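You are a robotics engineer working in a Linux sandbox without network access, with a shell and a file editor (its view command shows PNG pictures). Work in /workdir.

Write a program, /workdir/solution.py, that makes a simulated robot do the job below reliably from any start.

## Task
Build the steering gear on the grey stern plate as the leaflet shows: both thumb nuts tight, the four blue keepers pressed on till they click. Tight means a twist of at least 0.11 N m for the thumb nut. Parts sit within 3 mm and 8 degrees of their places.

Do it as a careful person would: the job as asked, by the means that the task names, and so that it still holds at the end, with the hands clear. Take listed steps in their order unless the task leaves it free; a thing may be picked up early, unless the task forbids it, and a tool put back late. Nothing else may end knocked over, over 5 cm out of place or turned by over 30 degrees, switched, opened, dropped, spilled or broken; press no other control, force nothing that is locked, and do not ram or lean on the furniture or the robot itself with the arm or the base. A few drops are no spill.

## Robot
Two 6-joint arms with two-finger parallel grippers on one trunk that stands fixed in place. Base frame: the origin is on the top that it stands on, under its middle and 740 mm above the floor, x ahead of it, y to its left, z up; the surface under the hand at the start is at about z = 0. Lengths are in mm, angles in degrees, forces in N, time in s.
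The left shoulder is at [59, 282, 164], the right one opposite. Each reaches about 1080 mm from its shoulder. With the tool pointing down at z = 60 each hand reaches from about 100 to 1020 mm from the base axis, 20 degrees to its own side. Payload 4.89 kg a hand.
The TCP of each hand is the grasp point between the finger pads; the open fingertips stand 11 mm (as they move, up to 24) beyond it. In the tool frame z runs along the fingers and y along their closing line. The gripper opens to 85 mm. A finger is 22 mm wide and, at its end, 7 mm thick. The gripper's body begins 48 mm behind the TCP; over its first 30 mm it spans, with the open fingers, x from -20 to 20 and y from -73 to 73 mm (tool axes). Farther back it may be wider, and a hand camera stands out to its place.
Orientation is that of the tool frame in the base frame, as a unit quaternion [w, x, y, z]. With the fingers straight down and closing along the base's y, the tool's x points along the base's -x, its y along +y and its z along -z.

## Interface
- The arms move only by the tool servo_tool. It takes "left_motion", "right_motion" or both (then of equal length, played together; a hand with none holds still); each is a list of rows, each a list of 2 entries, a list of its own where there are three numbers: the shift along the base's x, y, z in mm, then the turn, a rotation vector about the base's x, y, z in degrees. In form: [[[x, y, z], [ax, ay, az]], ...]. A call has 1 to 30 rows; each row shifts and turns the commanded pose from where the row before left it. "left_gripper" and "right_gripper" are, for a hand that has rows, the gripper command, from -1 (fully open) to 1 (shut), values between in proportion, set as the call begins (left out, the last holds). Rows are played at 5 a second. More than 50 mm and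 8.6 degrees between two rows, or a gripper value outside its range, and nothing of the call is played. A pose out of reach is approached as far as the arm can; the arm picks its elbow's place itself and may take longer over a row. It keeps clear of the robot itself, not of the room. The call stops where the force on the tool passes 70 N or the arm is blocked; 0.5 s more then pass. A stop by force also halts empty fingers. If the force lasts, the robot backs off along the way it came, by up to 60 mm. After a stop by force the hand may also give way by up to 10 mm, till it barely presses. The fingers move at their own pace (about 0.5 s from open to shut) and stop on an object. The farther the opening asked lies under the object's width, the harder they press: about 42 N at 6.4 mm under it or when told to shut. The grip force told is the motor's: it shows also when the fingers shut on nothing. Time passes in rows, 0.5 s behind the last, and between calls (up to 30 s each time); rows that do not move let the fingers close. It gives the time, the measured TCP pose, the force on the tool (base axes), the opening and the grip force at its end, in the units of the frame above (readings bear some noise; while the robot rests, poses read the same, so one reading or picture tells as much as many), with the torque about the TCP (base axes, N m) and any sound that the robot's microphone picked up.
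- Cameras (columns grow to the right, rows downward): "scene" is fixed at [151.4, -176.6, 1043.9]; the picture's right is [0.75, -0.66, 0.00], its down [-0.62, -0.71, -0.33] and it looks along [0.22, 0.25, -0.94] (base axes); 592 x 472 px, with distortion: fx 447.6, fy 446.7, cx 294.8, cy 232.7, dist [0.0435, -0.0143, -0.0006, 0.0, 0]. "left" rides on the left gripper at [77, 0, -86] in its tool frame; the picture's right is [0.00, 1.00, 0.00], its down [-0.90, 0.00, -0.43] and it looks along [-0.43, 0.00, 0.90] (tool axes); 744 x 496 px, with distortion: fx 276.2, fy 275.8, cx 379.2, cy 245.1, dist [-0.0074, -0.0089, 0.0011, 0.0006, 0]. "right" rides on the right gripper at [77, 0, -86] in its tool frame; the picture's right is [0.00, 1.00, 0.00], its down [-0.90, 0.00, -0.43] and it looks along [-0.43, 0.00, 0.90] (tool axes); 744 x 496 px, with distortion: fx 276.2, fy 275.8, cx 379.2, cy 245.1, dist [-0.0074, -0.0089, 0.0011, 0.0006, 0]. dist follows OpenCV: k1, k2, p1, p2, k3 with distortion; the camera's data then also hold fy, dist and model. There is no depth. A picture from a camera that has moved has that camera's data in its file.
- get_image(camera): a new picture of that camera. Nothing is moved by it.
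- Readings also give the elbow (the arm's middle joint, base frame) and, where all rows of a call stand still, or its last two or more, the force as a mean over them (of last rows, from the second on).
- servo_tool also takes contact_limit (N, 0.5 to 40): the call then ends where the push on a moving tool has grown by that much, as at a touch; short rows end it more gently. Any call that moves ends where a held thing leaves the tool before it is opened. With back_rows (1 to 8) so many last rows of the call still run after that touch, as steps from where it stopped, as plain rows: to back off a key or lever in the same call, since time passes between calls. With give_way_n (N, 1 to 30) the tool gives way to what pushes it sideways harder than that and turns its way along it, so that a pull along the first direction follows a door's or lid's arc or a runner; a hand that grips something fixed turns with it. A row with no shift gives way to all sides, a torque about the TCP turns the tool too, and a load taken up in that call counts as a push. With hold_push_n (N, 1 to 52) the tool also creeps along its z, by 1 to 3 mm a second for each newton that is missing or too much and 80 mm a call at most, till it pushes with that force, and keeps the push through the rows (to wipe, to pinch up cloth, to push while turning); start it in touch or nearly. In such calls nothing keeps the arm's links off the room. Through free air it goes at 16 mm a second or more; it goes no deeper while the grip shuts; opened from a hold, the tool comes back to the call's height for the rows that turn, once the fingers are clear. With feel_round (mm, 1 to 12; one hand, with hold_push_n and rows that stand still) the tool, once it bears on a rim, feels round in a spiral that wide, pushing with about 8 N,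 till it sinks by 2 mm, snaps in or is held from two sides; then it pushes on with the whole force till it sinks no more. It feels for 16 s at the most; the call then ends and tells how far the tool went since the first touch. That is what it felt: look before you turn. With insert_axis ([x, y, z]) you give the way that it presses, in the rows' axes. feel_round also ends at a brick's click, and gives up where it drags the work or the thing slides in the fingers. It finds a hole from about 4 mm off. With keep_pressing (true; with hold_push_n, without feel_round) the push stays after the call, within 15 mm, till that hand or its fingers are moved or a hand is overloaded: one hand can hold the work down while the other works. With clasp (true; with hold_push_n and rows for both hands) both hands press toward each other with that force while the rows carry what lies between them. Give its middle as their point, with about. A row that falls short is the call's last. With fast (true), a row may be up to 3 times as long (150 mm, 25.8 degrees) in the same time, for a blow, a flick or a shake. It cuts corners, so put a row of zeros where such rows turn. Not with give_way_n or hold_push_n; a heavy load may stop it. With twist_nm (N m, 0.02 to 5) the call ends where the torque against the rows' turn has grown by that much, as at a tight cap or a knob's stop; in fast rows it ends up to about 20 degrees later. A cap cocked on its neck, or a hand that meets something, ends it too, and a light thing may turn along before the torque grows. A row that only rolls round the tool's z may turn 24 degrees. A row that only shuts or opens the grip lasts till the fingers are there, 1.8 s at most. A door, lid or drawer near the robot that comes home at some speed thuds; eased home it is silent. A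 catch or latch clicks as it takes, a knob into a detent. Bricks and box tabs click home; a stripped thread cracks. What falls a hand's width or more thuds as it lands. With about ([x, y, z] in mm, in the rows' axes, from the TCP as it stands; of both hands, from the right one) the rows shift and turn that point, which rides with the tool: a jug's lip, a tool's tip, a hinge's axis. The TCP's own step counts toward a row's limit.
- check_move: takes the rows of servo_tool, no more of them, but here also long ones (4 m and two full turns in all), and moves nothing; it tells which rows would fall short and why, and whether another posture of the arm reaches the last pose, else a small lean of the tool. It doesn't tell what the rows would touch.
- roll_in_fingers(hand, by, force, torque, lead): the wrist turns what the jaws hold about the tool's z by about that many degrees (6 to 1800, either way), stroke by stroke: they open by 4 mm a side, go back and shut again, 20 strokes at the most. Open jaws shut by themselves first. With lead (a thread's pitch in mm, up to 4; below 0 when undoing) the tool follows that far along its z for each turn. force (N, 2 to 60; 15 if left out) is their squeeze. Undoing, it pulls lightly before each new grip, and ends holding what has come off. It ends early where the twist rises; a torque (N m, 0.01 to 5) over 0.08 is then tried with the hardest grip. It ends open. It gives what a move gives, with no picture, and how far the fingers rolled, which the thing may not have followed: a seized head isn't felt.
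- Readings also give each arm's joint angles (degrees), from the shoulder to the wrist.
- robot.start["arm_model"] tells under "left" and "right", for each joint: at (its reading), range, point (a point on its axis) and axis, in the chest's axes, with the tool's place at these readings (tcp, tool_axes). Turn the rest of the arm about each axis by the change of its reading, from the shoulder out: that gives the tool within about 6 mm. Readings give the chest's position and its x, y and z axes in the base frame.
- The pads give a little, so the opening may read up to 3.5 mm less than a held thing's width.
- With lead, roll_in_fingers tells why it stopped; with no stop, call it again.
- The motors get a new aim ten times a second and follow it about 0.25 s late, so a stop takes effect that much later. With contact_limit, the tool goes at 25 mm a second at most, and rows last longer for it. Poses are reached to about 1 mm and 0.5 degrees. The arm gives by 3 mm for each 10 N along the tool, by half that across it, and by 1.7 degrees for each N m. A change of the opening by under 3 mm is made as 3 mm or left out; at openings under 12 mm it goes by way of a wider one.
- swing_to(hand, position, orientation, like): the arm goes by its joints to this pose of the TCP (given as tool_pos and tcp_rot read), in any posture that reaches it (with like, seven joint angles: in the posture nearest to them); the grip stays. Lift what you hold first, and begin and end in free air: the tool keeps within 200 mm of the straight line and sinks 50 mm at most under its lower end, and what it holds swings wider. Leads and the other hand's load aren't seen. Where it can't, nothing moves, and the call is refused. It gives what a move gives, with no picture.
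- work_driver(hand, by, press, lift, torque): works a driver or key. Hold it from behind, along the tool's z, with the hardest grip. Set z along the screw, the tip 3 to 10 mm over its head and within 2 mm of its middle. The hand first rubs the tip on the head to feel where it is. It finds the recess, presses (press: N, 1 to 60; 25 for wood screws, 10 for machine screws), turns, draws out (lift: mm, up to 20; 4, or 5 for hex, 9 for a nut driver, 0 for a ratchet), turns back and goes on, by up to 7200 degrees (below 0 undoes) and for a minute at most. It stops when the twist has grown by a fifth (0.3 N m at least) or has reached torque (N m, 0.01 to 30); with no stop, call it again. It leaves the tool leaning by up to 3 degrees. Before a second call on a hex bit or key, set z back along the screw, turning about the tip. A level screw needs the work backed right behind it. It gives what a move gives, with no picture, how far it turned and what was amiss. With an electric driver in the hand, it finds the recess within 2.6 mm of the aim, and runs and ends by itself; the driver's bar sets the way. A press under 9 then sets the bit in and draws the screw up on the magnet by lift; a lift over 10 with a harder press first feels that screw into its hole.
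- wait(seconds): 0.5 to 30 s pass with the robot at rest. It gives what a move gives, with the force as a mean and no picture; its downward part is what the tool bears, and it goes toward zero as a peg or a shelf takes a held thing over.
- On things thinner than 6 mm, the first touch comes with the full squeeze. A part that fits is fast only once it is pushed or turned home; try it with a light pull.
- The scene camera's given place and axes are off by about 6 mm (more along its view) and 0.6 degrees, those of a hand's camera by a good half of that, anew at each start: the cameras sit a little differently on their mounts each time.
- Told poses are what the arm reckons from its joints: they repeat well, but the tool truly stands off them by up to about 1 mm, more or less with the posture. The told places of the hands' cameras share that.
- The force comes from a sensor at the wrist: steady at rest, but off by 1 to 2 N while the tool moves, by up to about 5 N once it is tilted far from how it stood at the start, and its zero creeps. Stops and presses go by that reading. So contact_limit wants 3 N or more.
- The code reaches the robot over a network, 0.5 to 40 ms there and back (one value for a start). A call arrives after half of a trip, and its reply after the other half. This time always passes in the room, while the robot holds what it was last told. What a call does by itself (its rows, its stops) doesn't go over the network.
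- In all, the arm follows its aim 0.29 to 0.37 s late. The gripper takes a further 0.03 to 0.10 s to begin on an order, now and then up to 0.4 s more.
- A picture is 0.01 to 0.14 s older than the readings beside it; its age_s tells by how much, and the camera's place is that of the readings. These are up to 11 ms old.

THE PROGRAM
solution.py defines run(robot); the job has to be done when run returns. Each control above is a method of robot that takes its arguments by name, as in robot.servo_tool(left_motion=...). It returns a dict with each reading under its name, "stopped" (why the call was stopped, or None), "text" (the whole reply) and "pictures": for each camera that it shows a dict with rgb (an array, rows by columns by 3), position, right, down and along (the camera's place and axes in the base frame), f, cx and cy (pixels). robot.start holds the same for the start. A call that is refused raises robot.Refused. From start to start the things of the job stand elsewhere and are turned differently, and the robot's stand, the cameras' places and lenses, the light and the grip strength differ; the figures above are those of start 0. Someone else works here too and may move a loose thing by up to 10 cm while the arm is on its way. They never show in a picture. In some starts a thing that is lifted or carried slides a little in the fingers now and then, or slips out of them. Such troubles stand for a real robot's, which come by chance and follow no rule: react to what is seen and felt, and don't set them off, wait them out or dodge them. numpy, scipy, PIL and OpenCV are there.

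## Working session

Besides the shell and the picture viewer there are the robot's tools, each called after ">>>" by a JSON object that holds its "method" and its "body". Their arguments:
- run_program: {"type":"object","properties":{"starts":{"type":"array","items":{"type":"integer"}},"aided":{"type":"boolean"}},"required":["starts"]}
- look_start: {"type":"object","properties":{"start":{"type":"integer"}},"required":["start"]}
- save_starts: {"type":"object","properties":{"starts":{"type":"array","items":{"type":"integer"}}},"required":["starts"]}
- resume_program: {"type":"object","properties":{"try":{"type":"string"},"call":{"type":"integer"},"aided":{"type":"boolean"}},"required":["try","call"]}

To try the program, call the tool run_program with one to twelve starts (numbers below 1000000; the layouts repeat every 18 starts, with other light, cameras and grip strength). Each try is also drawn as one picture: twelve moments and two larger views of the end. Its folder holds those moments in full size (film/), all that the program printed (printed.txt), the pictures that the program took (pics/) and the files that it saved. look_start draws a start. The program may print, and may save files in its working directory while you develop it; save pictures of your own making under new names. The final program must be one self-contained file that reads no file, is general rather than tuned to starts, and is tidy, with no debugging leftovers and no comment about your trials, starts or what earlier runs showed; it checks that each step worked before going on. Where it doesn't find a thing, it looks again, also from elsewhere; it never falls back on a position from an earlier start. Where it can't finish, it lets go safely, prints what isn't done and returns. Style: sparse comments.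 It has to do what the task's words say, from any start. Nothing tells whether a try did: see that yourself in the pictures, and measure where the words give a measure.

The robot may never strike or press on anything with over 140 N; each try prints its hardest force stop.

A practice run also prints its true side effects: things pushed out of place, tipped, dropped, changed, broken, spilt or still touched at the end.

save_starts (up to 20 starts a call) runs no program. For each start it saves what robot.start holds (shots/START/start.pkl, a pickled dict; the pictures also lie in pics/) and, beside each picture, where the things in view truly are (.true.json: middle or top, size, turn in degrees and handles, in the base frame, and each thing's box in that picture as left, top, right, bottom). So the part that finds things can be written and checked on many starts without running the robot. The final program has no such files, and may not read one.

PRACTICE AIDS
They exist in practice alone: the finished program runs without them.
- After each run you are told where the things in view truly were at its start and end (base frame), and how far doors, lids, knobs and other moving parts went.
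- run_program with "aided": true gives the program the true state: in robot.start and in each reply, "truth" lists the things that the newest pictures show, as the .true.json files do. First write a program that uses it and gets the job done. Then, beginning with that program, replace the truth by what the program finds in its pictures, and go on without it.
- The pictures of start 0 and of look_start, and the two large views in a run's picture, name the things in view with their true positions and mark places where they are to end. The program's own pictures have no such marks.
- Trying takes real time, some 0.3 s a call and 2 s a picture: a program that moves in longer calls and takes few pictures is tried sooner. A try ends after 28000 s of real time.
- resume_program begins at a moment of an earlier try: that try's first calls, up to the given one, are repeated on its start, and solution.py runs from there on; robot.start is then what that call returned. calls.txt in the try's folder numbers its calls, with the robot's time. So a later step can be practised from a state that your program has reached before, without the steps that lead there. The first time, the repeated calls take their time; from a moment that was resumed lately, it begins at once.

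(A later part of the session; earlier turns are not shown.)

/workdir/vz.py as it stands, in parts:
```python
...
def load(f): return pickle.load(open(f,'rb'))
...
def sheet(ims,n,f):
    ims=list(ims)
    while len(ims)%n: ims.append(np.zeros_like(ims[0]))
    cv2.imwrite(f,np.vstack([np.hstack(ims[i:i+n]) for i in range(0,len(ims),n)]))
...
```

```bash
cd /workdir && cat src/a_geom.py src/b_shape.py src/c_parts.py
```

```text
"""Builds the model boat's steering gear on the stern plate (lengths in mm, angles in degrees)."""
import functools
import itertools

import cv2
import numpy as np
from scipy import linalg, ndimage
from scipy.spatial.transform import Rotation

X, Y, Z = np.eye(3)
DOWN = np.diag([-1.0, 1.0, -1.0])
SIDES = ("left", "right")


class Trouble(Exception):
    """A step didn't work."""


# ---------------------------------------------------------------- geometry

def unit(v):
    v = np.asarray(v, float)
    return v / np.linalg.norm(v, axis=-1, keepdims=True)


def spin(vector):
    """Rotation matrix of a rotation vector in radians."""
    return cv2.Rodrigues(np.asarray(vector, float))[0]


def rot(axis, degrees):
    return spin(unit(axis) * np.radians(degrees))


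def rotvec(matrix):
    return Rotation.from_matrix(matrix).as_rotvec()


def between(a, b):
    """The least rotation that takes direction a to direction b."""
    axis = np.cross(a, b)
    if np.linalg.norm(axis) < 1e-9:
        return np.eye(3) if np.dot(a, b) > 0 else rot(np.cross(a, X if abs(a[0]) < 0.9 else Y), 180)
    return rot(axis, angle(a, b))


def angle(a, b):
    return np.degrees(np.arccos(np.clip(unit(a) @ unit(b), -1, 1)))


def heading(v):
    return np.degrees(np.arctan2(v[1], v[0]))


def wrap(degrees, period=360.0):
    return (degrees + period / 2) % period - period / 2


class Pose:
    def __init__(self, p=(0, 0, 0), R=None):
        self.p = np.array(p, float)
        self.R = np.eye(3) if R is None else np.array(R, float)

    def __matmul__(self, other):
        return Pose(self.p + self.R @ other.p, self.R @ other.R)

    def __call__(self, points):
        return np.asarray(points, float) @ self.R.T + self.p

    def local(self, points):
        return (np.asarray(points, float) - self.p) @ self.R

    def inv(self):
        return Pose(-self.p @ self.R, self.R.T)

    def shifted(self, shift):
        return Pose(self.p + shift, self.R)

    def turned(self, R, about=None):
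        about = self.p if about is None else np.asarray(about, float)
        return Pose(about + R @ (self.p - about), R @ self.R)

    def gap_to(self, other):
        """Distance and angle to another pose."""
        return np.linalg.norm(other.p - self.p), np.degrees(np.linalg.norm(rotvec(other.R @ self.R.T)))


# ---------------------------------------------------------------- shapes

def spaced(length, step):
    count = max(2, int(length / step + 0.37))
    return (np.arange(count) + 0.5) / count


class Shape:
    """Boxes (x0, x1, y0, y1, z0, z1, colour) and upright cylinders (x, y, radius, z0, z1, colour).

    Rings (x, y, radius, z, side) and lines (start, end, side) are further edges, such as the rims of
    holes, seen from above (side 1) or from below (-1).
    """

    def __init__(self, boxes=(), cylinders=(), rings=(), lines=(), step=1.5):
        self.boxes = np.array([b[:6] for b in boxes], float).reshape(-1, 6)
        self.cylinders = np.array([c[:5] for c in cylinders], float).reshape(-1, 5)
        self.colours = [s[6:] for s in boxes] + [s[5:] for s in cylinders]
        self.step = step
        lines = list(lines)
        for box in self.boxes:
            for ends in itertools.combinations(itertools.product(*box.reshape(3, 2)), 2):
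                if np.count_nonzero(np.subtract(*ends)) == 1:
                    lines.append((*ends, 0))
        rings = list(rings) + [(x, y, r, z, 0) for x, y, r, *ends in self.cylinders for z in ends]
        points, tangents, sides = [], [], []
        for a, b, side in lines:
            d = np.subtract(b, a)
            t = spaced(np.linalg.norm(d), step)
            points.append(a + t[:, None] * d)
            tangents.append(np.tile(unit(d), (len(t), 1)))
            sides.append(np.full(len(t), side))
        for x, y, r, z, side in rings:
            t = 2 * np.pi * spaced(max(2 * np.pi * r, 12 * min(step, 4)), step)
            points.append(np.c_[x + r * np.cos(t), y + r * np.sin(t), np.full(len(t), z)])
            tangents.append(np.c_[-np.sin(t), np.cos(t), 0 * t])
            sides.append(np.full(len(t), side))
        points, tangents, sides = np.vstack(points), np.vstack(tangents), np.concatenate(sides)
        keep = (sides != 0) | self.creased(points, tangents)
        self.points, self.tangents, self.sides = points[keep], tangents[keep], sides[keep]
        self.low, self.high = self.points.min(0), self.points.max(0)
        self.middle = (self.low + self.high) / 2
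        self.radius = np.linalg.norm(self.points - self.middle, axis=1).max()

    def creased(self, points, tangents):
        """Which points lie on a true edge rather than on a flat face or inside."""
        first = np.where(np.abs(tangents[:, 2:]) > 0.5, X, Z)
        second = np.cross(tangents, first)
        inside = sum(self.distance(points + 0.2 * (np.cos(a) * first + np.sin(a) * second)) < 0
                     for a in np.radians(np.arange(22.5, 360, 45)))
        return (inside != 4) & (inside < 8)

    def edges(self, eye):
        """Edge points and tangents, with the cylinders' outlines as seen from eye, and which face it."""
        points, tangents = [self.points], [self.tangents]
        for x, y, r, z0, z1 in self.cylinders:
            d = eye[:2] - (x, y)
            spread = np.arccos(min(1.0, r / max(np.hypot(*d), 1e-6)))
            z = z0 + (z1 - z0) * spaced(z1 - z0, self.step)
            for a in np.arctan2(d[1], d[0]) + np.array([-spread, spread]):
                points.append(np.c_[np.full(len(z), x + r * np.cos(a)), np.full(len(z), y + r * np.sin(a)), z])
                tangents.append(np.tile(Z, (len(z), 1)))
        points = np.vstack(points)
        facing = np.ones(len(points), bool)
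        facing[:len(self.sides)] = self.sides * (eye[2] - self.points[:, 2]) >= 0
        return points, np.vstack(tangents), facing

    def spans(self, eye, rays, grow=0.0):
        """For each ray from eye and each solid: where along it the ray enters and leaves."""
        rays = np.where(np.abs(rays) < 1e-9, 1e-9, rays)
        near, far = [], []
        if len(self.boxes):
            a = (self.boxes[:, 0::2] - grow - eye) / rays[:, None]
            b = (self.boxes[:, 1::2] + grow - eye) / rays[:, None]
            near.append(np.minimum(a, b).max(2))
            far.append(np.maximum(a, b).min(2))
        if len(self.cylinders):
            c = self.cylinders
            offset = eye[:2] - c[:, :2]
            square = (rays[:, :2] ** 2).sum(1)[:, None]
            mid = -(rays[:, :2] @ offset.T) / square
            rest = mid ** 2 - ((offset ** 2).sum(1) - (c[:, 2] + grow) ** 2) / square
            half = np.where(rest > 0, np.sqrt(np.abs(rest)), -1.0)
            a, b = (c[:, 3] - grow - eye[2]) / rays[:, 2:], (c[:, 4] + grow - eye[2]) / rays[:, 2:]
            near.append(np.maximum(mid - half, np.minimum(a, b)))
            far.append(np.minimum(mid + half, np.maximum(a, b)))
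        return np.hstack(near), np.hstack(far)

    def hides(self, eye, points, grow=-0.05, slack=0.0):
        rays = points - eye
        near, far = self.spans(eye, rays, grow)
        end = 1 - slack / np.linalg.norm(rays, axis=1, keepdims=True)
        return ((near < far) & (near < end) & (far > 0)).any(1)

    def distance(self, points):
        """Signed distance from points to the shape."""
        best = np.full(len(points), np.inf)
        if len(self.boxes):
            d = np.maximum(self.boxes[:, 0::2] - points[:, None], points[:, None] - self.boxes[:, 1::2])
            best = (np.linalg.norm(np.maximum(d, 0), axis=2) + np.minimum(d.max(2), 0)).min(1)
        if len(self.cylinders):
            c = self.cylinders
            a = np.linalg.norm(points[:, None, :2] - c[:, :2], axis=2) - c[:, 2]
            b = np.maximum(c[:, 3] - points[:, 2:], points[:, 2:] - c[:, 4])
            d = np.hypot(np.maximum(a, 0), np.maximum(b, 0)) + np.minimum(np.maximum(a, b), 0)
            best = np.minimum(best, d.min(1))
        return best


class Body:
    """A shape at a pose."""

    def __init__(self, shape, pose, name=""):
        self.shape, self.pose, self.name = shape, pose, name

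    @property
    def middle(self):
        return self.pose(self.shape.middle)

    @property
    def points(self):
        return self.pose(self.shape.points)

    def distance(self, points, limit=np.inf):
        """Signed distances of points; those farther off than limit only get a lower bound."""
        local = self.pose.local(points)
        result = np.maximum(self.shape.low - local, local - self.shape.high).max(1)
        near = result < limit
        if near.any():
            result[near] = self.shape.distance(local[near])
        return result

    def clearance(self, other, limit=15.0):
        apart = np.linalg.norm(self.middle - other.middle) - self.shape.radius - other.shape.radius
        if apart > limit:
            return limit
        return min(limit, self.distance(other.points, limit).min(), other.distance(self.points, limit).min())


# ---------------------------------------------------------------- the kit
# The plate's frame lies on the mat between the rudder tubes, with x towards the rounded end.

TUBES = ((0, 50), (0, -50))
STUDS = ((-100, -1), (-100, 81))
TUBE_TOP, STUD_TOP, ARM_LEVEL, ARM_THICK, PIN_TOP, LINK_THICK = 54.0, 64.0, 64.0, 4.5, 19.0, 4.5


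def square(half, z, side):
    corners = [(-half, -half, z), (half, -half, z), (half, half, z), (-half, half, z)]
    return [(corners[i - 1], corners[i], side) for i in range(4)]


def tiller_shape(colour, length, pins):
    return Shape([(-length, 0, -5.8, 5.8, 0, ARM_THICK, colour)],
                 [(0, 0, 8, 0, 17.8, colour), (0, 0, 2.9, -32.7, 0, "steel")]
                 + [(-x, 0, 2.2, ARM_THICK, 18.6, "steel") for x in pins], step=1.2)


def link_shape(colour, half):
    return Shape([(-half, half, -4.5, 4.5, 0, 4.3, colour)], [(x, 0, 7, 0, 4.3, colour) for x in (-half, half)],
                 [(x, 0, 2.8, z, side) for x in (-half, half) for z, side in ((4.3, 1), (0, -1))], step=1.2)


PLATE = Shape(
    [(-129.8, -20, -99.7, 99.7, 0, 12), (-20, 34.6, -45, 45, 0, 12),
     (-118.5, -115.4, 6.5, 73.5, 12, 27.2), (-84.6, -81.5, 6.5, 73.5, 12, 27.2),
     (-118.5, -81.5, 6.5, 9.6, 12, 27.2), (-118.5, -81.5, 70.4, 73.5, 12, 27.2)],
    [(-20, y, 54.6, 0, 12) for y in (-45, 45)] + [(*at, 10.85, 12, 53.7) for at in TUBES]
    + [(*at, 5.95, 12, 48) for at in STUDS] + [(*at, 2, 48, 63.5) for at in STUDS],
    [(*at, 6.15, 53, 1) for at in TUBES]
    + [(*at, 2.9, 12.8, 1) for at in ((25, 0), (-45, 90), (-45, -90), (-120, -90))], step=2.5)

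SHAPES = {
    "servo": Shape([(-14.6, 14.6, -29.9, 29.9, 0, 46.3, "dark"), (-11, 11, -48, 48, 36, 39.1, "dark"),
                    (-3, 3, -17, -11, 52, 63.5, "brass")], [(0, -14, 10, 46.3, 51.7, "dark")],
                   [(0, y, 3, z, side) for y in (-41, 41) for z, side in ((39.1, 1), (36, -1))]),
    "nut": Shape([], [(0, 0, 5.8, 0, 9.5, "steel"), (0, 0, 11, 9.5, 22, "steel")],
                 [(0, 0, 2.2, 22, 1), (0, 0, 2.2, 0, -1)], step=1),
    "bush": Shape([], [(0, 0, 5.9, 0.3, 18.4, "brass"), (0, 0, 9.5, 18.4, 27.7, "brass")],
                  [(0, 0, 3.2, 27.2, 1), (0, 0, 3.2, 0.3, -1)], step=1),
    "red tiller": tiller_shape("red", 47, (40,)),
    "green tiller": tiller_shape("green", 77, (40, 70)),
    "horn": Shape([(-8.05, 8.05, -8.05, 8.05, 0, 14, "white"), (8, 37, -6, 6, 0, ARM_THICK, "white")],
                  [(30, 0, 2.35, ARM_THICK, 19, "steel")], lines=square(3.15, 14, 1) + square(3.15, 0, -1), step=1),
    "tie bar": link_shape("yellow", 50),
    "drag link": link_shape("orange", 38),
    "keeper": Shape([], [(0, 0, 6.85, 0.2, 12.7, "blue")], [(0, 0, 2.8, 0.2, -1)], step=1),
}


# ---------------------------------------------------------------- the gripper

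def tip_reach(gap):
    """How far the fingertips stand beyond the TCP at an opening."""
    return np.sqrt(57.15 ** 2 - (gap / 2 - 5) ** 2) - 32.9


@functools.lru_cache(maxsize=None)
def gripper_shapes(gap):
    """The fingers, and the rest of the hand with its camera."""
    def both(half_width, inner, outer, z0, z1):
        return [(-half_width, half_width, inner, outer, z0, z1), (-half_width, half_width, -outer, -inner, z0, z1)]

    h, tip = gap / 2, tip_reach(gap)
    fingers = Shape(both(11, h, h + 7.5, tip - 38, tip) + both(8, h + 7.5, h + 13.5, tip - 38, tip - 6), step=2)
    links = []
    for share in (0.25, 0.5, 0.75, 1.0):
        z0, z1 = tip - 37 - (tip + 55) * share, tip - 37 - (tip + 55) * (share - 0.25)
        inner = max(0.0, h * (1.25 - 1.6 * share))
        links += both(14 if share < 0.3 else 20, inner, max(h + 33, min(66, h + 33 + 55 * share)), z0, z1)
    hand = Shape(links + [(-20, 20, -40, 40, -104, -48), (38, 100, -14, 14, -126, -100), (66, 96, -14, 14, -100, -84),
                          (-55, -34, -19, 19, -121, -82)], [(0, 0, 38, -200, -103)], step=7)
    return fingers, hand


def gripper_at(pose, gap):
    return [Body(shape, pose, "gripper") for shape in gripper_shapes(round(gap * 2) / 2)]
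```

```bash
cd /workdir && cat src/d_vision.py src/e_arm.py
```

```text
# ---------------------------------------------------------------- pictures and edge fitting

def nudge(step):
    return Pose(step[:3], spin(step[3:]))


def spreads(*values):
    """Information matrix for spreads of three shifts (mm) and three turns (degrees)."""
    values = np.array(values, float)
    values[3:] = np.radians(values[3:])
    return np.diag(values ** -2)


def spreads_in(frame, *values):
    axes = np.kron(np.eye(2), frame)
    return axes @ spreads(*values) @ axes.T


ARM_SCATTER = spreads(0.4, 0.4, 0.4, 0.1, 0.1, 0.1)
MOUNT_SCATTER = spreads(3, 3, 5, 0.4, 0.4, 0.4)


class Mount:
    """How a hand's camera truly sits, and how far its arm's reckoning is off."""

    def __init__(self):
        self.error = np.zeros(6)
        self.bias = np.zeros(3)


class View:
    """A picture with its camera; blockers are the robot's own parts that show in it."""

    def __init__(self, picture, mount, blockers=()):
        u, _, vt = np.linalg.svd(np.array([picture["right"], picture["down"], picture["along"]], float).T)
        self.told = Pose(picture["position"], u @ vt)
        self.mount, self.own, self.blockers = mount, np.zeros(6), list(blockers)
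        self.focus = np.array([picture["f"], picture.get("fy", picture["f"])], float)
        self.centre = np.array([picture["cx"], picture["cy"]], float)
        self.dist = np.array(picture.get("dist", np.zeros(5)), float)
        self.rgb = np.asarray(picture["rgb"], np.uint8)
        self.size = np.array(self.rgb.shape[1::-1])
        smooth = self.smooth()
        self.noise = max(0.8, float(np.median(np.linalg.norm(smooth[::3, 1:] - smooth[::3, :-1], axis=2))))

    def smooth(self):
        return cv2.GaussianBlur(self.rgb.astype(np.float32), (0, 0), 0.6)

    @property
    def pose(self):
        return (self.told @ nudge(self.mount.error + self.own)).shifted(self.mount.bias)

    def pixels(self, local):
        depth = np.maximum(local[..., 2], 1.0)
        x, y = local[..., 0] / depth, local[..., 1] / depth
        k1, k2, p1, p2, k3 = self.dist
        r = np.minimum(x * x + y * y, 3.0)
        grow = 1 + r * (k1 + r * (k2 + r * k3))
        bent = np.stack([x * grow + 2 * p1 * x * y + p2 * (r + 2 * x * x),
                         y * grow + p1 * (r + 2 * y * y) + 2 * p2 * x * y], -1)
        return bent * self.focus + self.centre

    def project(self, points):
        return self.pixels(self.pose.local(points))

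    def rays(self, pixels):
        matrix = np.array([[self.focus[0], 0, self.centre[0]], [0, self.focus[1], self.centre[1]], [0, 0, 1]])
        flat = cv2.undistortPoints(np.asarray(pixels, float).reshape(-1, 1, 2), matrix, self.dist)[:, 0]
        return unit(np.c_[flat, np.ones(len(flat))] @ self.pose.R.T)

    def on_level(self, pixels, z):
        rays, eye = self.rays(pixels), self.pose.p
        return eye + rays * ((z - eye[2]) / np.minimum(rays[:, 2:], -1e-3))

    def scale(self, point):
        """Pixels to the millimetre at a point."""
        return self.focus[0] / max(self.pose.local(point)[2], 1.0)

    def shows(self, points, others=(), border=4):
        """Which points lie in the picture, unhidden by the robot and by the other bodies."""
        points = np.reshape(points, (-1, 3))
        pose = self.pose
        local = pose.local(points)
        uv = self.pixels(local)
        seen = (local[:, 2] > 20) & (uv > border).all(1) & (uv < self.size - 1 - border).all(1)
        for body in itertools.chain(self.blockers, others):
            if seen.any():
                grow, slack = (0.6, 0.3) if body.name == "gripper" else (-0.1, 0.6)
                seen[seen] = ~body.shape.hides(body.pose.local(pose.p), body.pose.local(points[seen]), grow, slack)
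        return seen

    def outline(self, body, others=()):
        """A body's visible edge points, their pixels and their normals in the picture."""
        eye = body.pose.local(self.pose.p)
        points, tangents, seen = body.shape.edges(eye)
        seen[seen] = ~body.shape.hides(eye, points[seen])
        points, tangents = body.pose(points[seen]), tangents[seen] @ body.pose.R.T
        seen = self.shows(points, others) & (np.abs((unit(points - self.pose.p) * tangents).sum(1)) < 0.97)
        points, tangents = points[seen], tangents[seen]
        uv = self.project(points)
        along = self.project(points + 0.05 * tangents) - uv
        return points, uv, unit(along[:, ::-1] * (1, -1))

    def edges_near(self, image, uv, normals, reach):
        """Offsets and strengths (0 to 1) of the edges that cross each point's normal."""
        steps = np.arange(-reach - 1, reach + 1.01, 0.5)
        profile = 0
        for side in (-1, 0, 1):
            at = (uv + side * normals[:, ::-1] * (1, -1))[:, None] + steps[:, None] * normals[:, None]
            at = at.astype(np.float32)
            profile = profile + cv2.remap(image, at[..., 0], at[..., 1], cv2.INTER_CUBIC,
                                          borderMode=cv2.BORDER_REPLICATE) / 3
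        slope = np.linalg.norm(profile[:, 2:] - profile[:, :-2], axis=2)
        before, peak, after = slope[:, :-2], slope[:, 1:-1], slope[:, 2:]
        offsets = steps[2:-2] + 0.25 * (before - after) / np.minimum(before - 2 * peak + after, -1e-6)
        strength = np.maximum(peak / self.noise - 1.5, 0)
        is_peak = (peak >= before) & (peak > after)
        return np.where(is_peak, offsets, 0), np.where(is_peak, strength / (strength + 4), 0)


def fit(views, loose, fixed=(), others=(), reach=6.0, mounts=False, cameras=True):
    """Moves bodies, and the cameras a little, till the bodies' edges lie on edges in the pictures.

    loose pairs each body that may move with the information matrix of its present pose. Fixed bodies
    steady the cameras; others only hide things. With mounts, the cameras' mounts are found too.
    """
    bodies = [body for body, _ in loose] + list(fixed)
    starts = [(body.middle, body.pose.R) for body, _ in loose]
    shared = list({id(view.mount): view.mount for view in views}.values()) if mounts else []
    first_view = len(loose) + len(shared)
    prior = linalg.block_diag(*[info for _, info in loose], *[MOUNT_SCATTER] * len(shared),
                              *[ARM_SCATTER * (1 if cameras else 1e4)] * len(views))
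    images = [view.smooth() for view in views]
    for span in np.geomspace(reach, 2.0, max(2, round(1.5 + 1.6 * np.log(reach / 2)))):
        slopes, offsets, strengths = [], [], []
        for (i, view), (j, body) in itertools.product(enumerate(views), enumerate(bodies)):
            points, uv, normals = view.outline(body, [b for b in itertools.chain(bodies, others) if b is not body])
            if len(points) < 3:
                continue
            pose = view.pose
            local = pose.local(points)
            pull = np.c_[normals, -(normals * local[:, :2]).sum(1) / local[:, 2]] * view.focus[0] / local[:, 2:]
            slope = np.zeros((len(points), len(prior) // 6, 6))
            slope[:, first_view + i] = -np.c_[pull, np.cross(local, pull)]
            if mounts:
                slope[:, len(loose) + shared.index(view.mount)] = slope[:, first_view + i]
            if j < len(loose):
                pull = pull @ pose.R.T
                slope[:, j] = np.c_[pull, np.cross(points - body.middle, pull)]
            found = view.edges_near(images[i], uv, normals, span)
            slopes.append(slope.reshape(len(points), -1))
            offsets.append(found[0])
            strengths.append(found[1])
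        if not slopes:
            return
        slope, offsets, strengths = np.vstack(slopes), np.vstack(offsets), np.vstack(strengths) ** 2
        moved = np.concatenate([np.r_[body.middle - p, rotvec(body.pose.R @ R.T)]
                                for (body, _), (p, R) in zip(loose, starts)]
                               + [mount.error for mount in shared] + [view.own * cameras for view in views])
        step = np.zeros(len(prior))
        for width in np.geomspace(span / 2, max(span / 4.5, 0.55), 5):
            near = strengths * np.exp(-0.5 * ((offsets - (slope @ step)[:, None]) / width) ** 2)
            total = near.sum(1) + 1e-9
            weight = total / (total + 0.15) / (0.6 + 0.5 * width ** 2)
            aim = (near * offsets).sum(1) / total
            step = np.linalg.solve(slope.T @ (slope * weight[:, None]) + prior, slope.T @ (weight * aim) - prior @ moved)
        step = step.reshape(-1, 6)
        for (body, _), move in zip(loose, step):
            body.pose = body.pose.turned(spin(move[3:]), body.middle).shifted(move[:3])
        for mount, move in zip(shared, step[len(loose):]):
            mount.error += move
        for view, move in zip(views, step[first_view:]):
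            view.own += move * cameras


def agreement(views, body, others=(), slack=0.8):
    """How well a body's edges show in the pictures (0 to 1), and how many edge points were in view."""
    scores = [np.zeros(0)]
    for view in views:
        _, uv, normals = view.outline(body, [b for b in others if b is not body])
        if len(uv):
            offsets, strengths = view.edges_near(view.smooth(), uv, normals, 2.5)
            scores.append((np.minimum(1, 2 * strengths) * np.exp(-0.5 * (offsets / slack) ** 2)).max(1))
    scores = np.concatenate(scores)
    return (scores.mean() if len(scores) else 0.0), len(scores)


# ---------------------------------------------------------------- arms

UPPER_ARM, FOREARM, WRIST_OFFSET, WRIST_LINK, TOOL_LENGTH = 425.0, 392.2, 133.3, 99.7, 242.0
CAMERA = Pose((77, 0, -86), np.array([[0, 1, 0], [-0.903, 0, -0.43], [-0.43, 0, 0.903]]).T)
STILL = [[0, 0, 0], [0, 0, 0]]


def upright(yaw):
    return rot(Z, yaw) @ DOWN


class Arm:
    """One arm: its kinematics, its commanded and measured pose, and its plain moves."""

    def __init__(self, robot, side):
        self.robot, self.side = robot, side
        model = robot.start["arm_model"][side]
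        self.base = np.add(model["point"][0], robot.start["chest position"])
        self.limits = np.delete(np.array(model["range"], float), 2, 0) + (4, -4)
        self.limits[4] = (18, 162)
        self.mirror = np.diag([1.0, 1.0 if side == "left" else -1.0, 1.0])
        self.mount = Mount()
        self.held = None
        self.read(robot.start)
        self.aim = self.at
        self.opening = self.gap

    def read(self, reply):
        side = self.side
        w, x, y, z = reply[side + "_tcp_rot"]
        self.at = Pose(reply[side + "_tool_pos"] + self.mount.bias, Rotation.from_quat([x, y, z, w]).as_matrix())
        self.force = np.array(reply[side + "_force"], float)
        self.torque = np.array(reply[side + "_torque"], float)
        self.gap = float(reply[side + "_finger_gap"])
        self.squeeze = float(reply[side + "_grip_force"])
        self.text = reply["text"]
        return reply

    def joints(self, pose):
        """Joint angles for a tool pose with the elbow up, or None."""
        R = self.mirror @ pose.R @ self.mirror
        wrist = self.mirror @ (pose.p - self.base) - TOOL_LENGTH * R[:, 2]
        out = np.hypot(*wrist[:2])
        if out < WRIST_OFFSET + 30:
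            return None
        q1 = -heading(wrist) - np.degrees(np.arcsin(WRIST_OFFSET / out))
        back = rot(Z, q1)
        wrist, R = back @ wrist, back @ R
        q5 = 90 + np.degrees(np.arcsin(np.clip(R[1, 2], -1, 1)))
        pitch = np.arctan2(-R[0, 2], -R[2, 2])
        x, z = wrist[0] - WRIST_LINK * np.cos(pitch), wrist[2] + WRIST_LINK * np.sin(pitch)
        bend = (x * x + z * z - UPPER_ARM ** 2 - FOREARM ** 2) / (2 * UPPER_ARM * FOREARM)
        if abs(bend) > 0.97:
            return None
        q3 = np.arccos(bend)
        q2 = np.arctan2(x, z) - np.arctan2(FOREARM * np.sin(q3), UPPER_ARM + FOREARM * bend)
        q6 = heading((rot(X, 90 - q5) @ spin(-Y * pitch) @ R @ DOWN)[:, 0])
        q = np.array([wrap(q1), *np.degrees([q2, q3, q2 + q3 - pitch]), q5, q6])
        return q if ((q > self.limits[:, 0]) & (q < self.limits[:, 1])).all() else None

    def forward(self, q):
        """The tool pose at joint angles, and balls (x, y, z, radius) that cover the arm's links."""
        a, b, pitch = np.radians([q[1], q[1] + q[2], q[1] + q[2] - q[3]])
        elbow = UPPER_ARM * np.array([np.sin(a), 0, np.cos(a)])
        first = elbow + FOREARM * np.array([np.sin(b), 0, np.cos(b)])
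        second = first - Y * WRIST_OFFSET
        link = np.array([np.cos(pitch), 0, -np.sin(pitch)])
        third = second + WRIST_LINK * link
        R = spin(Y * pitch) @ rot(X, q[4] - 90) @ rot(Z, q[5]) @ DOWN
        tool = R[:, 2]
        rods = ((-Z * 120, Z * 20, 64, 3), (-Y * 60, -Y * 150, 62, 2), (-Y * 138, elbow - Y * 138, 50, 8),
                (elbow - Y * 150, elbow, 62, 3), (elbow, first, 44, 8), (first + Y * 25, second, 44, 4),
                (second - 25 * link, third, 44, 3), (third - 25 * tool, third + 130 * tool, 42, 5))
        turn = self.mirror @ rot(Z, -q[0])
        balls = np.vstack([np.c_[np.linspace(start, end, count) @ turn.T + self.base, np.full(count, radius)]
                           for start, end, radius, count in rods])
        return Pose(turn @ (third + TOOL_LENGTH * tool) + self.base, turn @ R @ self.mirror), balls

    def rows(self, poses, step=48.0, turn=8.3, start=None):
        rows, last = [], start or self.aim
        for pose in poses:
            shift, swing = pose.p - last.p, np.degrees(rotvec(pose.R @ last.R.T))
            count = int(max(1, np.ceil(np.linalg.norm(shift) / step), np.ceil(np.linalg.norm(swing) / turn)))
            rows += [[(shift / count).tolist(), (swing / count).tolist()]] * count
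            last = pose
        return rows

    def allowed(self, poses):
        """Whether the robot itself would let the tool pass through these poses."""
        poses = [poses[i] for i in np.unique(np.linspace(0, len(poses) - 1, 26).round().astype(int))]
        try:
            reply = self.robot.check_move(**{self.side + "_motion": self.rows(poses, 2000, 170)})
        except self.robot.Refused:
            return False
        return "fall short" not in reply["text"]

    def play(self, rows, gap=None, **options):
        """Plays rows, keeping track of the commanded pose; tells why they were stopped, if they were."""
        if gap is not None:
            self.opening = gap
            options[self.side + "_gripper"] = float(np.clip(1 - gap / 42.6, -1, 1))
        for i in range(0, len(rows), 30):
            part = rows[i:i + 30]
            stopped = self.read(self.robot.servo_tool(**{self.side + "_motion": part}, **options))["stopped"]
            if stopped:
                line = np.sum([row[0] for row in part], axis=0)
                rest = self.at.p - self.aim.p
                if "row's line" in stopped and line.any() and np.linalg.norm(np.cross(rest, unit(line))) < 2:
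                    turning = np.any([row[1] for row in part]) and self.aim.gap_to(self.at)[1] > 0.5
                    self.aim = Pose(self.aim.p + unit(line) * (rest @ unit(line)), self.at.R if turning else self.aim.R)
                else:
                    self.aim = self.at
                return stopped
            for shift, swing in part:
                self.aim = self.aim.turned(spin(np.radians(swing))).shifted(shift)
        return None

    def move(self, *poses, step=48.0, turn=8.3, gap=None, **options):
        return self.play(self.rows(poses, step, turn), gap, **options)

    def glide(self, *poses, **options):
        """A move through free air that has to arrive."""
        stopped = self.move(*poses, **options)
        off, askew = self.aim.gap_to(self.at)
        if not stopped and (off > 1.5 or askew > 1):
            self.rest()
            off, askew = self.aim.gap_to(self.at)
        if stopped or off > 3 or askew > 2:
            self.aim = self.at
            raise Trouble(f"the {self.side} arm didn't arrive: {stopped}")
        blend = spin(0.25 * rotvec(self.at.R @ self.aim.R.T))
        self.aim = self.aim.turned(blend).shifted(0.25 * (self.at.p - self.aim.p))

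    def rest(self, seconds=0.5):
        self.read(self.robot.wait(seconds=seconds))

    def grip(self, gap):
        self.play([STILL], gap)

    def bodies(self):
        return gripper_at(self.at, self.gap)

    def look(self, blockers=()):
        reply = self.read(self.robot.get_image(camera=self.side))
        return View(reply["pictures"][self.side], self.mount, self.bodies() + list(blockers))
```

```bash
cd /workdir && cat vz.py && cat dev_fit.py | head -60 && ls runs runs/005_start0 | head -120 && ls shots/0 shots/0/pics && cat shots/0/pics/*left*.true.json | head -60
```

```text
import pickle,cv2,numpy as np,sys
def load(f): return pickle.load(open(f,'rb'))
def proj(pic,P):
    P=np.asarray(P,float).reshape(-1,3)-pic['position']
    x=P@pic['right']/(P@pic['along']); y=P@pic['down']/(P@pic['along'])
    k1,k2,p1,p2,k3=pic['dist']; r=x*x+y*y; g=1+r*(k1+r*(k2+r*k3))
    return np.c_[pic['cx']+pic['f']*(x*g+2*p1*x*y+p2*(r+2*x*x)),pic['cy']+pic['fy']*(y*g+p1*(r+2*y*y)+2*p2*x*y)]
def crop(pic,t,half,size=600,label=None,gam=0.75):
    u=proj(pic,t)[0]; d=np.dot(np.array(t)-pic['position'],pic['along']); h=half*pic['f']/d; s=size/(2*h)
    M=np.array([[s,0,size/2-u[0]*s],[0,s,size/2-u[1]*s]])
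    im=cv2.warpAffine(pic['rgb'][...,::-1],M,(size,size),flags=cv2.INTER_CUBIC)
    im=(255*(im/255.)**gam).astype(np.uint8)
    if label: cv2.putText(im,label,(5,20),0,0.6,(0,0,255),2)
    return im,M
def sheet(ims,n,f):
    ims=list(ims)
    while len(ims)%n: ims.append(np.zeros_like(ims[0]))
    cv2.imwrite(f,np.vstack([np.hstack(ims[i:i+n]) for i in range(0,len(ims),n)]))
def ray(pic,u):
    K=np.array([[pic['f'],0,pic['cx']],[0,pic['fy'],pic['cy']],[0,0,1]])
    x,y=cv2.undistortPoints(np.array([[u]],float),K,np.array(pic['dist'],float))[0,0]
    d=pic['along']+x*pic['right']+y*pic['down']; return pic['position'],d/np.linalg.norm(d)
def tri(rs):
    A=sum(np.eye(3)-np.outer(d,d) for o,d in rs); b=sum((np.eye(3)-np.outer(d,d))@o for o,d in rs); return np.linalg.solve(A,b)
# dimension fitting (development only)
exec(open('/workdir/src/a_geom.py').read()); exec(open('/workdir/src/b_shape.py').read())
import pickle
np.set_printoptions(precision=2,suppress=True,linewidth=200)
class V:
    def __init__(s,f,side):
        p=pickle.load(open(f,'rb')) if isinstance(f,str) else f; s.pic=p; s.side=side
        R=np.array([p['right'],p['down'],p['along']]).T; u,_,vt=np.linalg.svd(R); s.told=Pose(p['position'],u@vt)
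        s.img=cv2.GaussianBlur(p['rgb'].astype(np.float32),(0,0),0.5); s.cam=s.told
    def proj(s,P,cam=None):
        q=(cam or s.cam).local(P); p=s.pic; x=q[:,0]/q[:,2]; y=q[:,1]/q[:,2]
        k1,k2,p1,p2,k3=p['dist']; r=np.minimum(x*x+y*y,4); g=1+r*(k1+r*(k2+r*k3))
        return np.c_[p['cx']+p['f']*(x*g+2*p1*x*y+p2*(r+2*x*x)),p['cy']+p['fy']*(y*g+p1*(r+2*y*y)+2*p2*x*y)]
def search(img,uv,n,reach):
    s=np.arange(-reach-1,reach+1.01,0.5); t=np.c_[-n[:,1],n[:,0]]; prof=0
    for k in (-1,0,1):
        q=(uv[:,None]+s[None,:,None]*n[:,None]+k*t[:,None]).astype(np.float32)
        prof=prof+cv2.remap(img,q[...,0],q[...,1],cv2.INTER_CUBIC)/3
    g=np.linalg.norm(prof[:,2:]-prof[:,:-2],axis=2); s=s[1:-1]
    pk=(g[:,1:-1]>=g[:,:-2])&(g[:,1:-1]>g[:,2:])
    sc=np.where(pk,np.sqrt(g[:,1:-1])*np.exp(-0.5*(s[1:-1]/(reach*0.6))**2),0)
    i=sc.argmax(1)+1; r=np.arange(len(i)); a,b,c=g[r,i-1],g[r,i],g[r,i+1]
    return s[i]+0.25*(a-c)/np.minimum(a-2*b+c,-1e-6), np.where(sc.max(1)>0,b,0)
def dp(x): return Pose(x[:3],spin(np.radians(x[3:6])))
def fit(make,P,pose,views,mounts,free_mount=False,pose_sd=(50,50,50,20,20,20),jit=(0.4,0.08),sched=(6,5,4,3,3,2,2,2,1.5,1.5),fixed=(),ref=None,verbose=True):
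    names=[k for k in P if k not in fixed]; nd=len(names); nv=len(views)
    x=np.r_[[P[k] for k in names],np.zeros(6),mounts['left'],mounts['right'],np.zeros(6*nv)]; x0=x.copy()
    ms=[3,3,3,.5,.5,.5] if free_mount else [1e-4]*6
    sd=np.r_[[2]*nd,pose_sd,ms,ms,([jit[0]]*3+[jit[1]]*3)*nv]
    def shp(x): return make(type('D',(),{**P,**dict(zip(names,x))}))
    def cam(x,i):
        v=views[i]; m=x[nd+6:nd+12] if v.side=='left' else x[nd+12:nd+18]
        return v.told@dp(m)@dp(x[nd+18+6*i:])
    def ps(x): return Pose(pose.p+x[nd:nd+3],spin(np.radians(x[nd+3:nd+6]))@pose.R)
    for reach in sched:
        S=shp(x); Sd=[shp(x+1e-4*np.eye(len(x))[k]) for k in range(nd)]
        Js=[];rs=[];ws=[]
        for i,v in enumerate(views):
            c=cam(x,i); v.cam=c; T=ps(x); eye=T.local(c.p); pts,tg,ok=S.edges(eye); ok&=~S.hides(eye,pts)
            uv=v.proj(T(pts)); t=v.proj(T(pts+0.01*tg))-uv; L=np.linalg.norm(t,axis=1); ok&=(L>0.003)&(uv>8).all(1)&(uv<(736,488)).all(1)&(c.local(T(pts))[:,2]>20)
            if ref is None: ok&=~((uv[:,1]>280)&(abs(uv[:,0]-379)>95))&(uv[:,1]<425)
            n=unit(np.c_[t[:,1],-t[:,0]][ok]); uv=uv[ok]
            if not ok.any(): continue
            d,st=search(v.img,uv,n,reach); J=np.zeros((len(uv),len(x)))
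            for k in list(range(nd+18))+list(range(nd+18+6*i,nd+24+6*i)):
                y=x.copy(); y[k]+=1e-4; p2=Sd[k].edges(eye)[0] if k<nd else pts
                if len(p2)!=len(pts): continue
                J[:,k]=((v.proj(ps(y)(p2[ok]),cam(y,i))-uv)*n).sum(1)/1e-4
            w=np.clip(st/20,0,1)**2/(1+(d/(reach*0.25))**2)**2/0.8**2
            Js.append(J);rs.append(d);ws.append(w); v.last=(uv,n,d,w)
        J=np.vstack(Js);r=np.concatenate(rs);w=np.concatenate(ws)
        H=J.T@(J*w[:,None])+np.diag(1/sd**2); x=x+np.linalg.solve(H,J.T@(w*r)+(x0-x)/sd**2)
    e=np.sqrt(np.diag(np.linalg.inv(H))); T=ps(x)
    if verbose:
        print('rms',np.sqrt((w*r*r).sum()/w.sum()).round(3),'pose',T.p,np.degrees(rotvec(T.R)))
        print(' '.join(f'{k}={a:.2f}({b:.2f})' for k,a,b in zip(names,x,e)))
        if free_mount: print('mounts',x[nd+6:nd+18],e[nd+6:nd+18]); print('jit rms',x[nd+18:].reshape(-1,6).std(0))
    return {**P,**dict(zip(names,x))},T,{'left':x[nd+6:nd+12],'right':x[nd+12:nd+18]}
def draw(v,t,half,size=500):
    u=v.proj(np.array([t]))[0]; h=half*v.pic['f']/v.cam.local(t)[2]; s=size/(2*h)
runs:
002_start1
003_start0
004_start0
005_start0
006_start0
007_start0

runs/005_start0:
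bush_right_59.pkl
bush_right_60.pkl
bush_right_61.pkl
bush_right_62.pkl
bush_right_63.pkl
calls.txt
drag_left_11.pkl
drag_left_12.pkl
drag_left_13.pkl
drag_left_14.pkl
drag_left_15.pkl
film
film.png
green_right_44.pkl
green_right_45.pkl
green_right_46.pkl
green_right_47.pkl
green_right_48.pkl
horn_right_49.pkl
horn_right_50.pkl
horn_right_51.pkl
horn_right_52.pkl
horn_right_53.pkl
keep_left_26.pkl
keep_left_27.pkl
keep_left_28.pkl
keep_left_29.pkl
keep_left_30.pkl
nut_right_54.pkl
nut_right_55.pkl
nut_right_56.pkl
nut_right_57.pkl
nut_right_58.pkl
pics
plate_left_0.pkl
plate_left_1.pkl
plate_left_10.pkl
plate_left_2.pkl
plate_left_3.pkl
plate_left_4.pkl
plate_left_5.pkl
plate_left_6.pkl
plate_left_7.pkl
plate_left_8.pkl
plate_left_9.pkl
plate_right_33.pkl
plate_right_34.pkl
plate_right_35.pkl
plate_right_36.pkl
plate_right_37.pkl
plate_right_38.pkl
plate_right_39.pkl
plate_right_40.pkl
plate_right_41.pkl
plate_right_42.pkl
plate_right_43.pkl
printed.txt
red_left_21.pkl
red_left_22.pkl
red_left_23.pkl
red_left_24.pkl
red_left_25.pkl
servo_right_64.pkl
servo_right_65.pkl
servo_right_66.pkl
servo_right_67.pkl
servo_right_68.pkl
solution.py
stand_left_31.pkl
stand_left_32.pkl
tie_left_16.pkl
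tie_left_17.pkl
tie_left_18.pkl
tie_left_19.pkl
tie_left_20.pkl
shots/0:
pics
start.pkl

shots/0/pics:
000_left.json
000_left.png
000_left.true.json
000_right.json
000_right.png
000_right.true.json
000_scene.json
000_scene.png
000_scene.true.json
{"time_s": 0.0, "things": [{"name": "steering servo", "centre": [166.0, -225.0, 32.0], "size": [96.0, 30.0, 64.0], "yaw": -92.0, "tilt": 0, "foot_top_z": [0.0, 64.0]}, {"name": "rudder bush", "centre": [454.0, -3.0, 14.0], "size": [19.0, 19.0, 28.0], "yaw": 112.0, "tilt": 0, "foot_top_z": [0.0, 28.0], "box": [134, 46, 164, 67]}, {"name": "rudder bush", "centre": [394.0, -25.0, 14.0], "size": [19.0, 19.0, 28.0], "yaw": 23.0, "tilt": 0, "foot_top_z": [0.0, 28.0], "box": [100, -15, 135, 13]}, {"name": "red tiller", "centre": [352.0, 324.0, 7.0], "size": [16.0, 55.0, 51.0], "yaw": 81.0, "tilt": 90, "foot_top_z": [-2.0, 16.0], "box": [393, -69, 444, -19]}, {"name": "green tiller", "centre": [476.0, -219.0, 7.0], "size": [16.0, 85.0, 51.0], "yaw": 0.0, "tilt": 90, "foot_top_z": [-2.0, 16.0], "box": [-13, 48, 46, 124]}, {"name": "servo horn", "centre": [534.0, -123.0, 10.0], "size": [16.0, 45.0, 19.0], "yaw": 177.0, "tilt": 0, "foot_top_z": [0.0, 19.0], "box": [73, 122, 113, 137]}, {"name": "tie bar", "centre": [505.0, 70.0, 14.0], "size": [114.0, 14.0, 5.0], "yaw": -90.0, "tilt": 0, "foot_top_z": [12.0, 17.0], "box": [173, 96, 262, 109]}, {"name": "drag link", "centre": [454.0, 76.0, 14.0], "size": [90.0, 14.0, 5.0], "yaw": -91.0, "tilt": 0, "foot_top_z": [12.0, 17.0], "box": [176, 47, 250, 65]}, {"name": "thumb nut", "centre": [145.0, 294.0, 11.0], "size": [22.0, 22.0, 22.0], "yaw": -40.0, "tilt": 0, "foot_top_z": [0.0, 22.0]}, {"name": "thumb nut", "centre": [486.0, -61.0, 11.0], "size": [22.0, 22.0, 22.0], "yaw": 154.0, "tilt": 0,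 "foot_top_z": [0.0, 22.0], "box": [103, 78, 130, 99]}, {"name": "link keeper", "centre": [210.0, 134.0, 7.0], "size": [14.0, 14.0, 13.0], "yaw": -88.0, "tilt": 0, "foot_top_z": [0.0, 13.0]}, {"name": "link keeper", "centre": [465.0, 224.0, 7.0], "size": [14.0, 14.0, 13.0], "yaw": -77.0, "tilt": 0, "foot_top_z": [0.0, 13.0], "box": [328, 59, 341, 73]}, {"name": "link keeper", "centre": [374.0, -244.0, 7.0], "size": [14.0, 14.0, 13.0], "yaw": 174.0, "tilt": 0, "foot_top_z": [0.0, 13.0], "box": [-19, 6, -2, 28]}, {"name": "link keeper", "centre": [436.0, 175.0, 7.0], "size": [14.0, 14.0, 13.0], "yaw": -3.0, "tilt": 0, "foot_top_z": [0.0, 13.0], "box": [285, 31, 299, 47]}, {"name": "leaflet", "centre": [667.0, 31.0, 133.0], "size": [420.0, 193.0, 265.0], "yaw": -89.0, "tilt": 0, "foot_top_z": [0.0, 265.0], "box": [-47, 151, 357, 389]}, {"name": "fore deck", "centre": [535.0, 441.0, 9.0], "size": [167.0, 104.0, 18.0], "yaw": -90.0, "tilt": 0, "foot_top_z": [0.0, 18.0], "box": [434, 81, 568, 165]}]}
```

View /workdir/start0/pics/000_left.png

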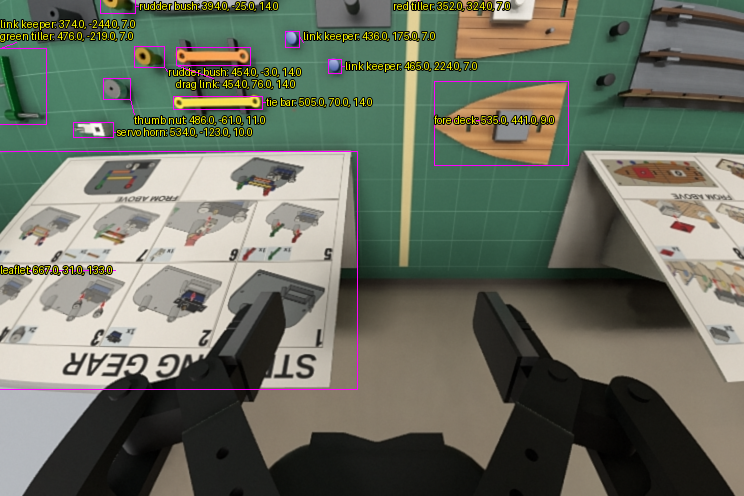

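View /workdir/start0/pics/000_scene.png

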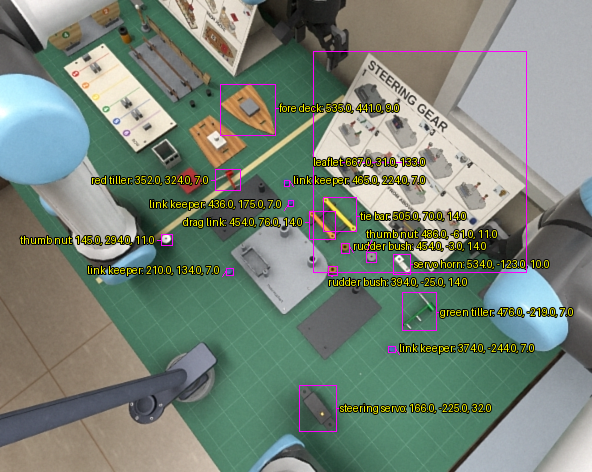

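```bash
cd /workdir && python3 -c "
from vz import *
ims=[load(f'runs/005_start0/{n}.pkl')['rgb'][...,::-1] for n in ['stand_left_31','stand_left_32','plate_left_0','plate_right_35']]
ims=[(255*(i/255.)**0.7).astype(np.uint8) for i in ims]
sheet(ims,2,'v/a.png')
for n in ['stand_left_31','stand_left_32','plate_left_0','plate_right_35']:
    p=load(f'runs/005_start0/{n}.pkl'); print(n,p['position'],p['along'])
"; cat runs/005_start0/solution.py | tail -60
```

```text
stand_left_31 [255.5 240.  182.6] [ 4.327e-01  1.000e-04 -9.015e-01]
stand_left_32 [307.4 370.9 133.8] [ 0.0016 -0.8263 -0.5633]
plate_left_0 [265.1  70.5 233.6] [ 4.302e-01 -3.000e-04 -9.027e-01]
plate_right_35 [155.5 109.5 132.3] [ 9.097e-01 -3.000e-04 -4.152e-01]
class Arm:
    def __init__(s,robot,side):
        s.r=robot; s.side=side; s.read(robot.start); s.p=s.mp.copy(); s.R=s.mR.copy()
    def read(s,o):
        s.o=o; s.mp=np.array(o[s.side+'_tool_pos'],float); q=o[s.side+'_tcp_rot']
        s.mR=Rot.from_quat([q[1],q[2],q[3],q[0]]).as_matrix()
    def rows(s,p,R,step=45,turn=8):
        d=np.asarray(p,float)-s.p; rv=np.degrees(Rot.from_matrix(R@s.R.T).as_rotvec())
        n=int(max(1,np.ceil(np.linalg.norm(d)/step),np.ceil(np.linalg.norm(rv)/turn)))
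        return [[(d/n).tolist(),(rv/n).tolist()]]*n
    def go(s,p,R=None,step=45,turn=8,grip=None,**kw):
        R=s.R if R is None else R
        rows=s.rows(p,R,step,turn)
        if grip is not None: kw[s.side+'_gripper']=grip
        for i in range(0,len(rows),30):
            o=s.r.servo_tool(**{s.side+'_motion':rows[i:i+30]},**kw); s.read(o)
            if o['stopped']: 
                print('stopped',o['stopped']); s.p=s.mp.copy(); s.R=s.mR.copy(); return o
        s.p=np.array(p,float); s.R=R
        return o
    def pic(s,name=None):
        o=s.r.get_image(camera=s.side); pic=o['pictures'][s.side]
        if name: pickle.dump(pic,open(name+'.pkl','wb'))
        return pic
K=[0]
def look(A,t,yaw,tilt,dist,name,k=0.1):
    R=rot(Z,yaw)@rot(Y,-tilt)@DOWN
    d=R@np.array([-k,0,1]); d/=np.linalg.norm(d)
    cam=np.array(t,float)-d*dist
    p=cam-R@np.array([77,0,-86.])
    while p[2]<t[2]+28: p=p-d*2
    A.go([A.p[0],A.p[1],max(A.p[2],130)]); A.go([p[0],p[1],max(p[2],130)],R); A.go(p,R); A.r.wait(seconds=0.5); A.pic(f'{name}_{A.side}_{K[0]}'); K[0]+=1
    if np.linalg.norm(A.mp-p)>3 or np.abs(A.mR-R).max()>0.03: print('short',name,yaw,tilt); A.p=A.mp.copy(); A.R=A.mR.copy()
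def run(robot):
    L=Arm(robot,'left'); Rr=Arm(robot,'right')
    Rr.go([450,-450,350])
    L.go([400,200,250])
    def plate(A,sg):
        for yaw,tilt,dist,t in [(0,0,220,[320,70,20]),(0,0,140,[268,110,50]),(0,40,140,[268,110,50]),(-90*sg,30,150,[268,110,50]),(-90*sg,0,140,[368,70,50]),(-140*sg,0,200,[320,70,30]),(-60*sg,35,170,[368,70,50]),(0,30,150,[368,70,50]),(60*sg,0,150,[368,70,50]),(90*sg,0,200,[320,70,30]),(60*sg,30,150,[268,110,50])]:
            look(A,t,yaw,tilt,dist,'plate',0.25)
    def part(A,t,name,yaws):
        for i,y in enumerate(yaws): look(A,t,y,[0,35,0,45,20][i],115,name,0.3)
    plate(L,1)
    part(L,[454,76,17],'drag',[0,-60,-90,0,60])
    part(L,[505,70,17],'tie',[0,-60,-90,0,60])
    part(L,[352,324,7],'red',[0,-60,-120,-90,60])
    part(L,[436,175,7],'keep',[0,-60,-120,-90,60])
    look(L,[310,240,10],0,0,180,'stand',0.3); look(L,[310,240,10],-90,30,180,'stand',0.3)
    L.go([300,300,200]); L.go([400,450,300],down(0))
    plate(Rr,-1)
    part(Rr,[476,-219,7],'green',[0,60,120,90,-60])
    part(Rr,[534,-123,10],'horn',[0,60,100,0,-60])
    part(Rr,[486,-61,15],'nut',[0,60,100,30,-60])
    part(Rr,[454,-3,20],'bush',[0,60,100,30,-60])
    part(Rr,[166,-225,55],'servo',[0,60,90,-100,-160])
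    Rr.go([300,-300,250],down(-70))
    print(robot.check_move(right_motion=[[[-200,0,-200],[0,0,0]],[[-50,250,0],[0,0,0]]]))
    print(robot.check_move(right_motion=[[[0,0,0],[0,0,170]],[[0,0,0],[0,0,170]]]))
    print(robot.check_move(right_motion=[[[100,0,0],[0,0,0]]])['text'])
    print(robot.check_move(right_motion=[[[100,700,50],[0,0,0]]])['text'])
```

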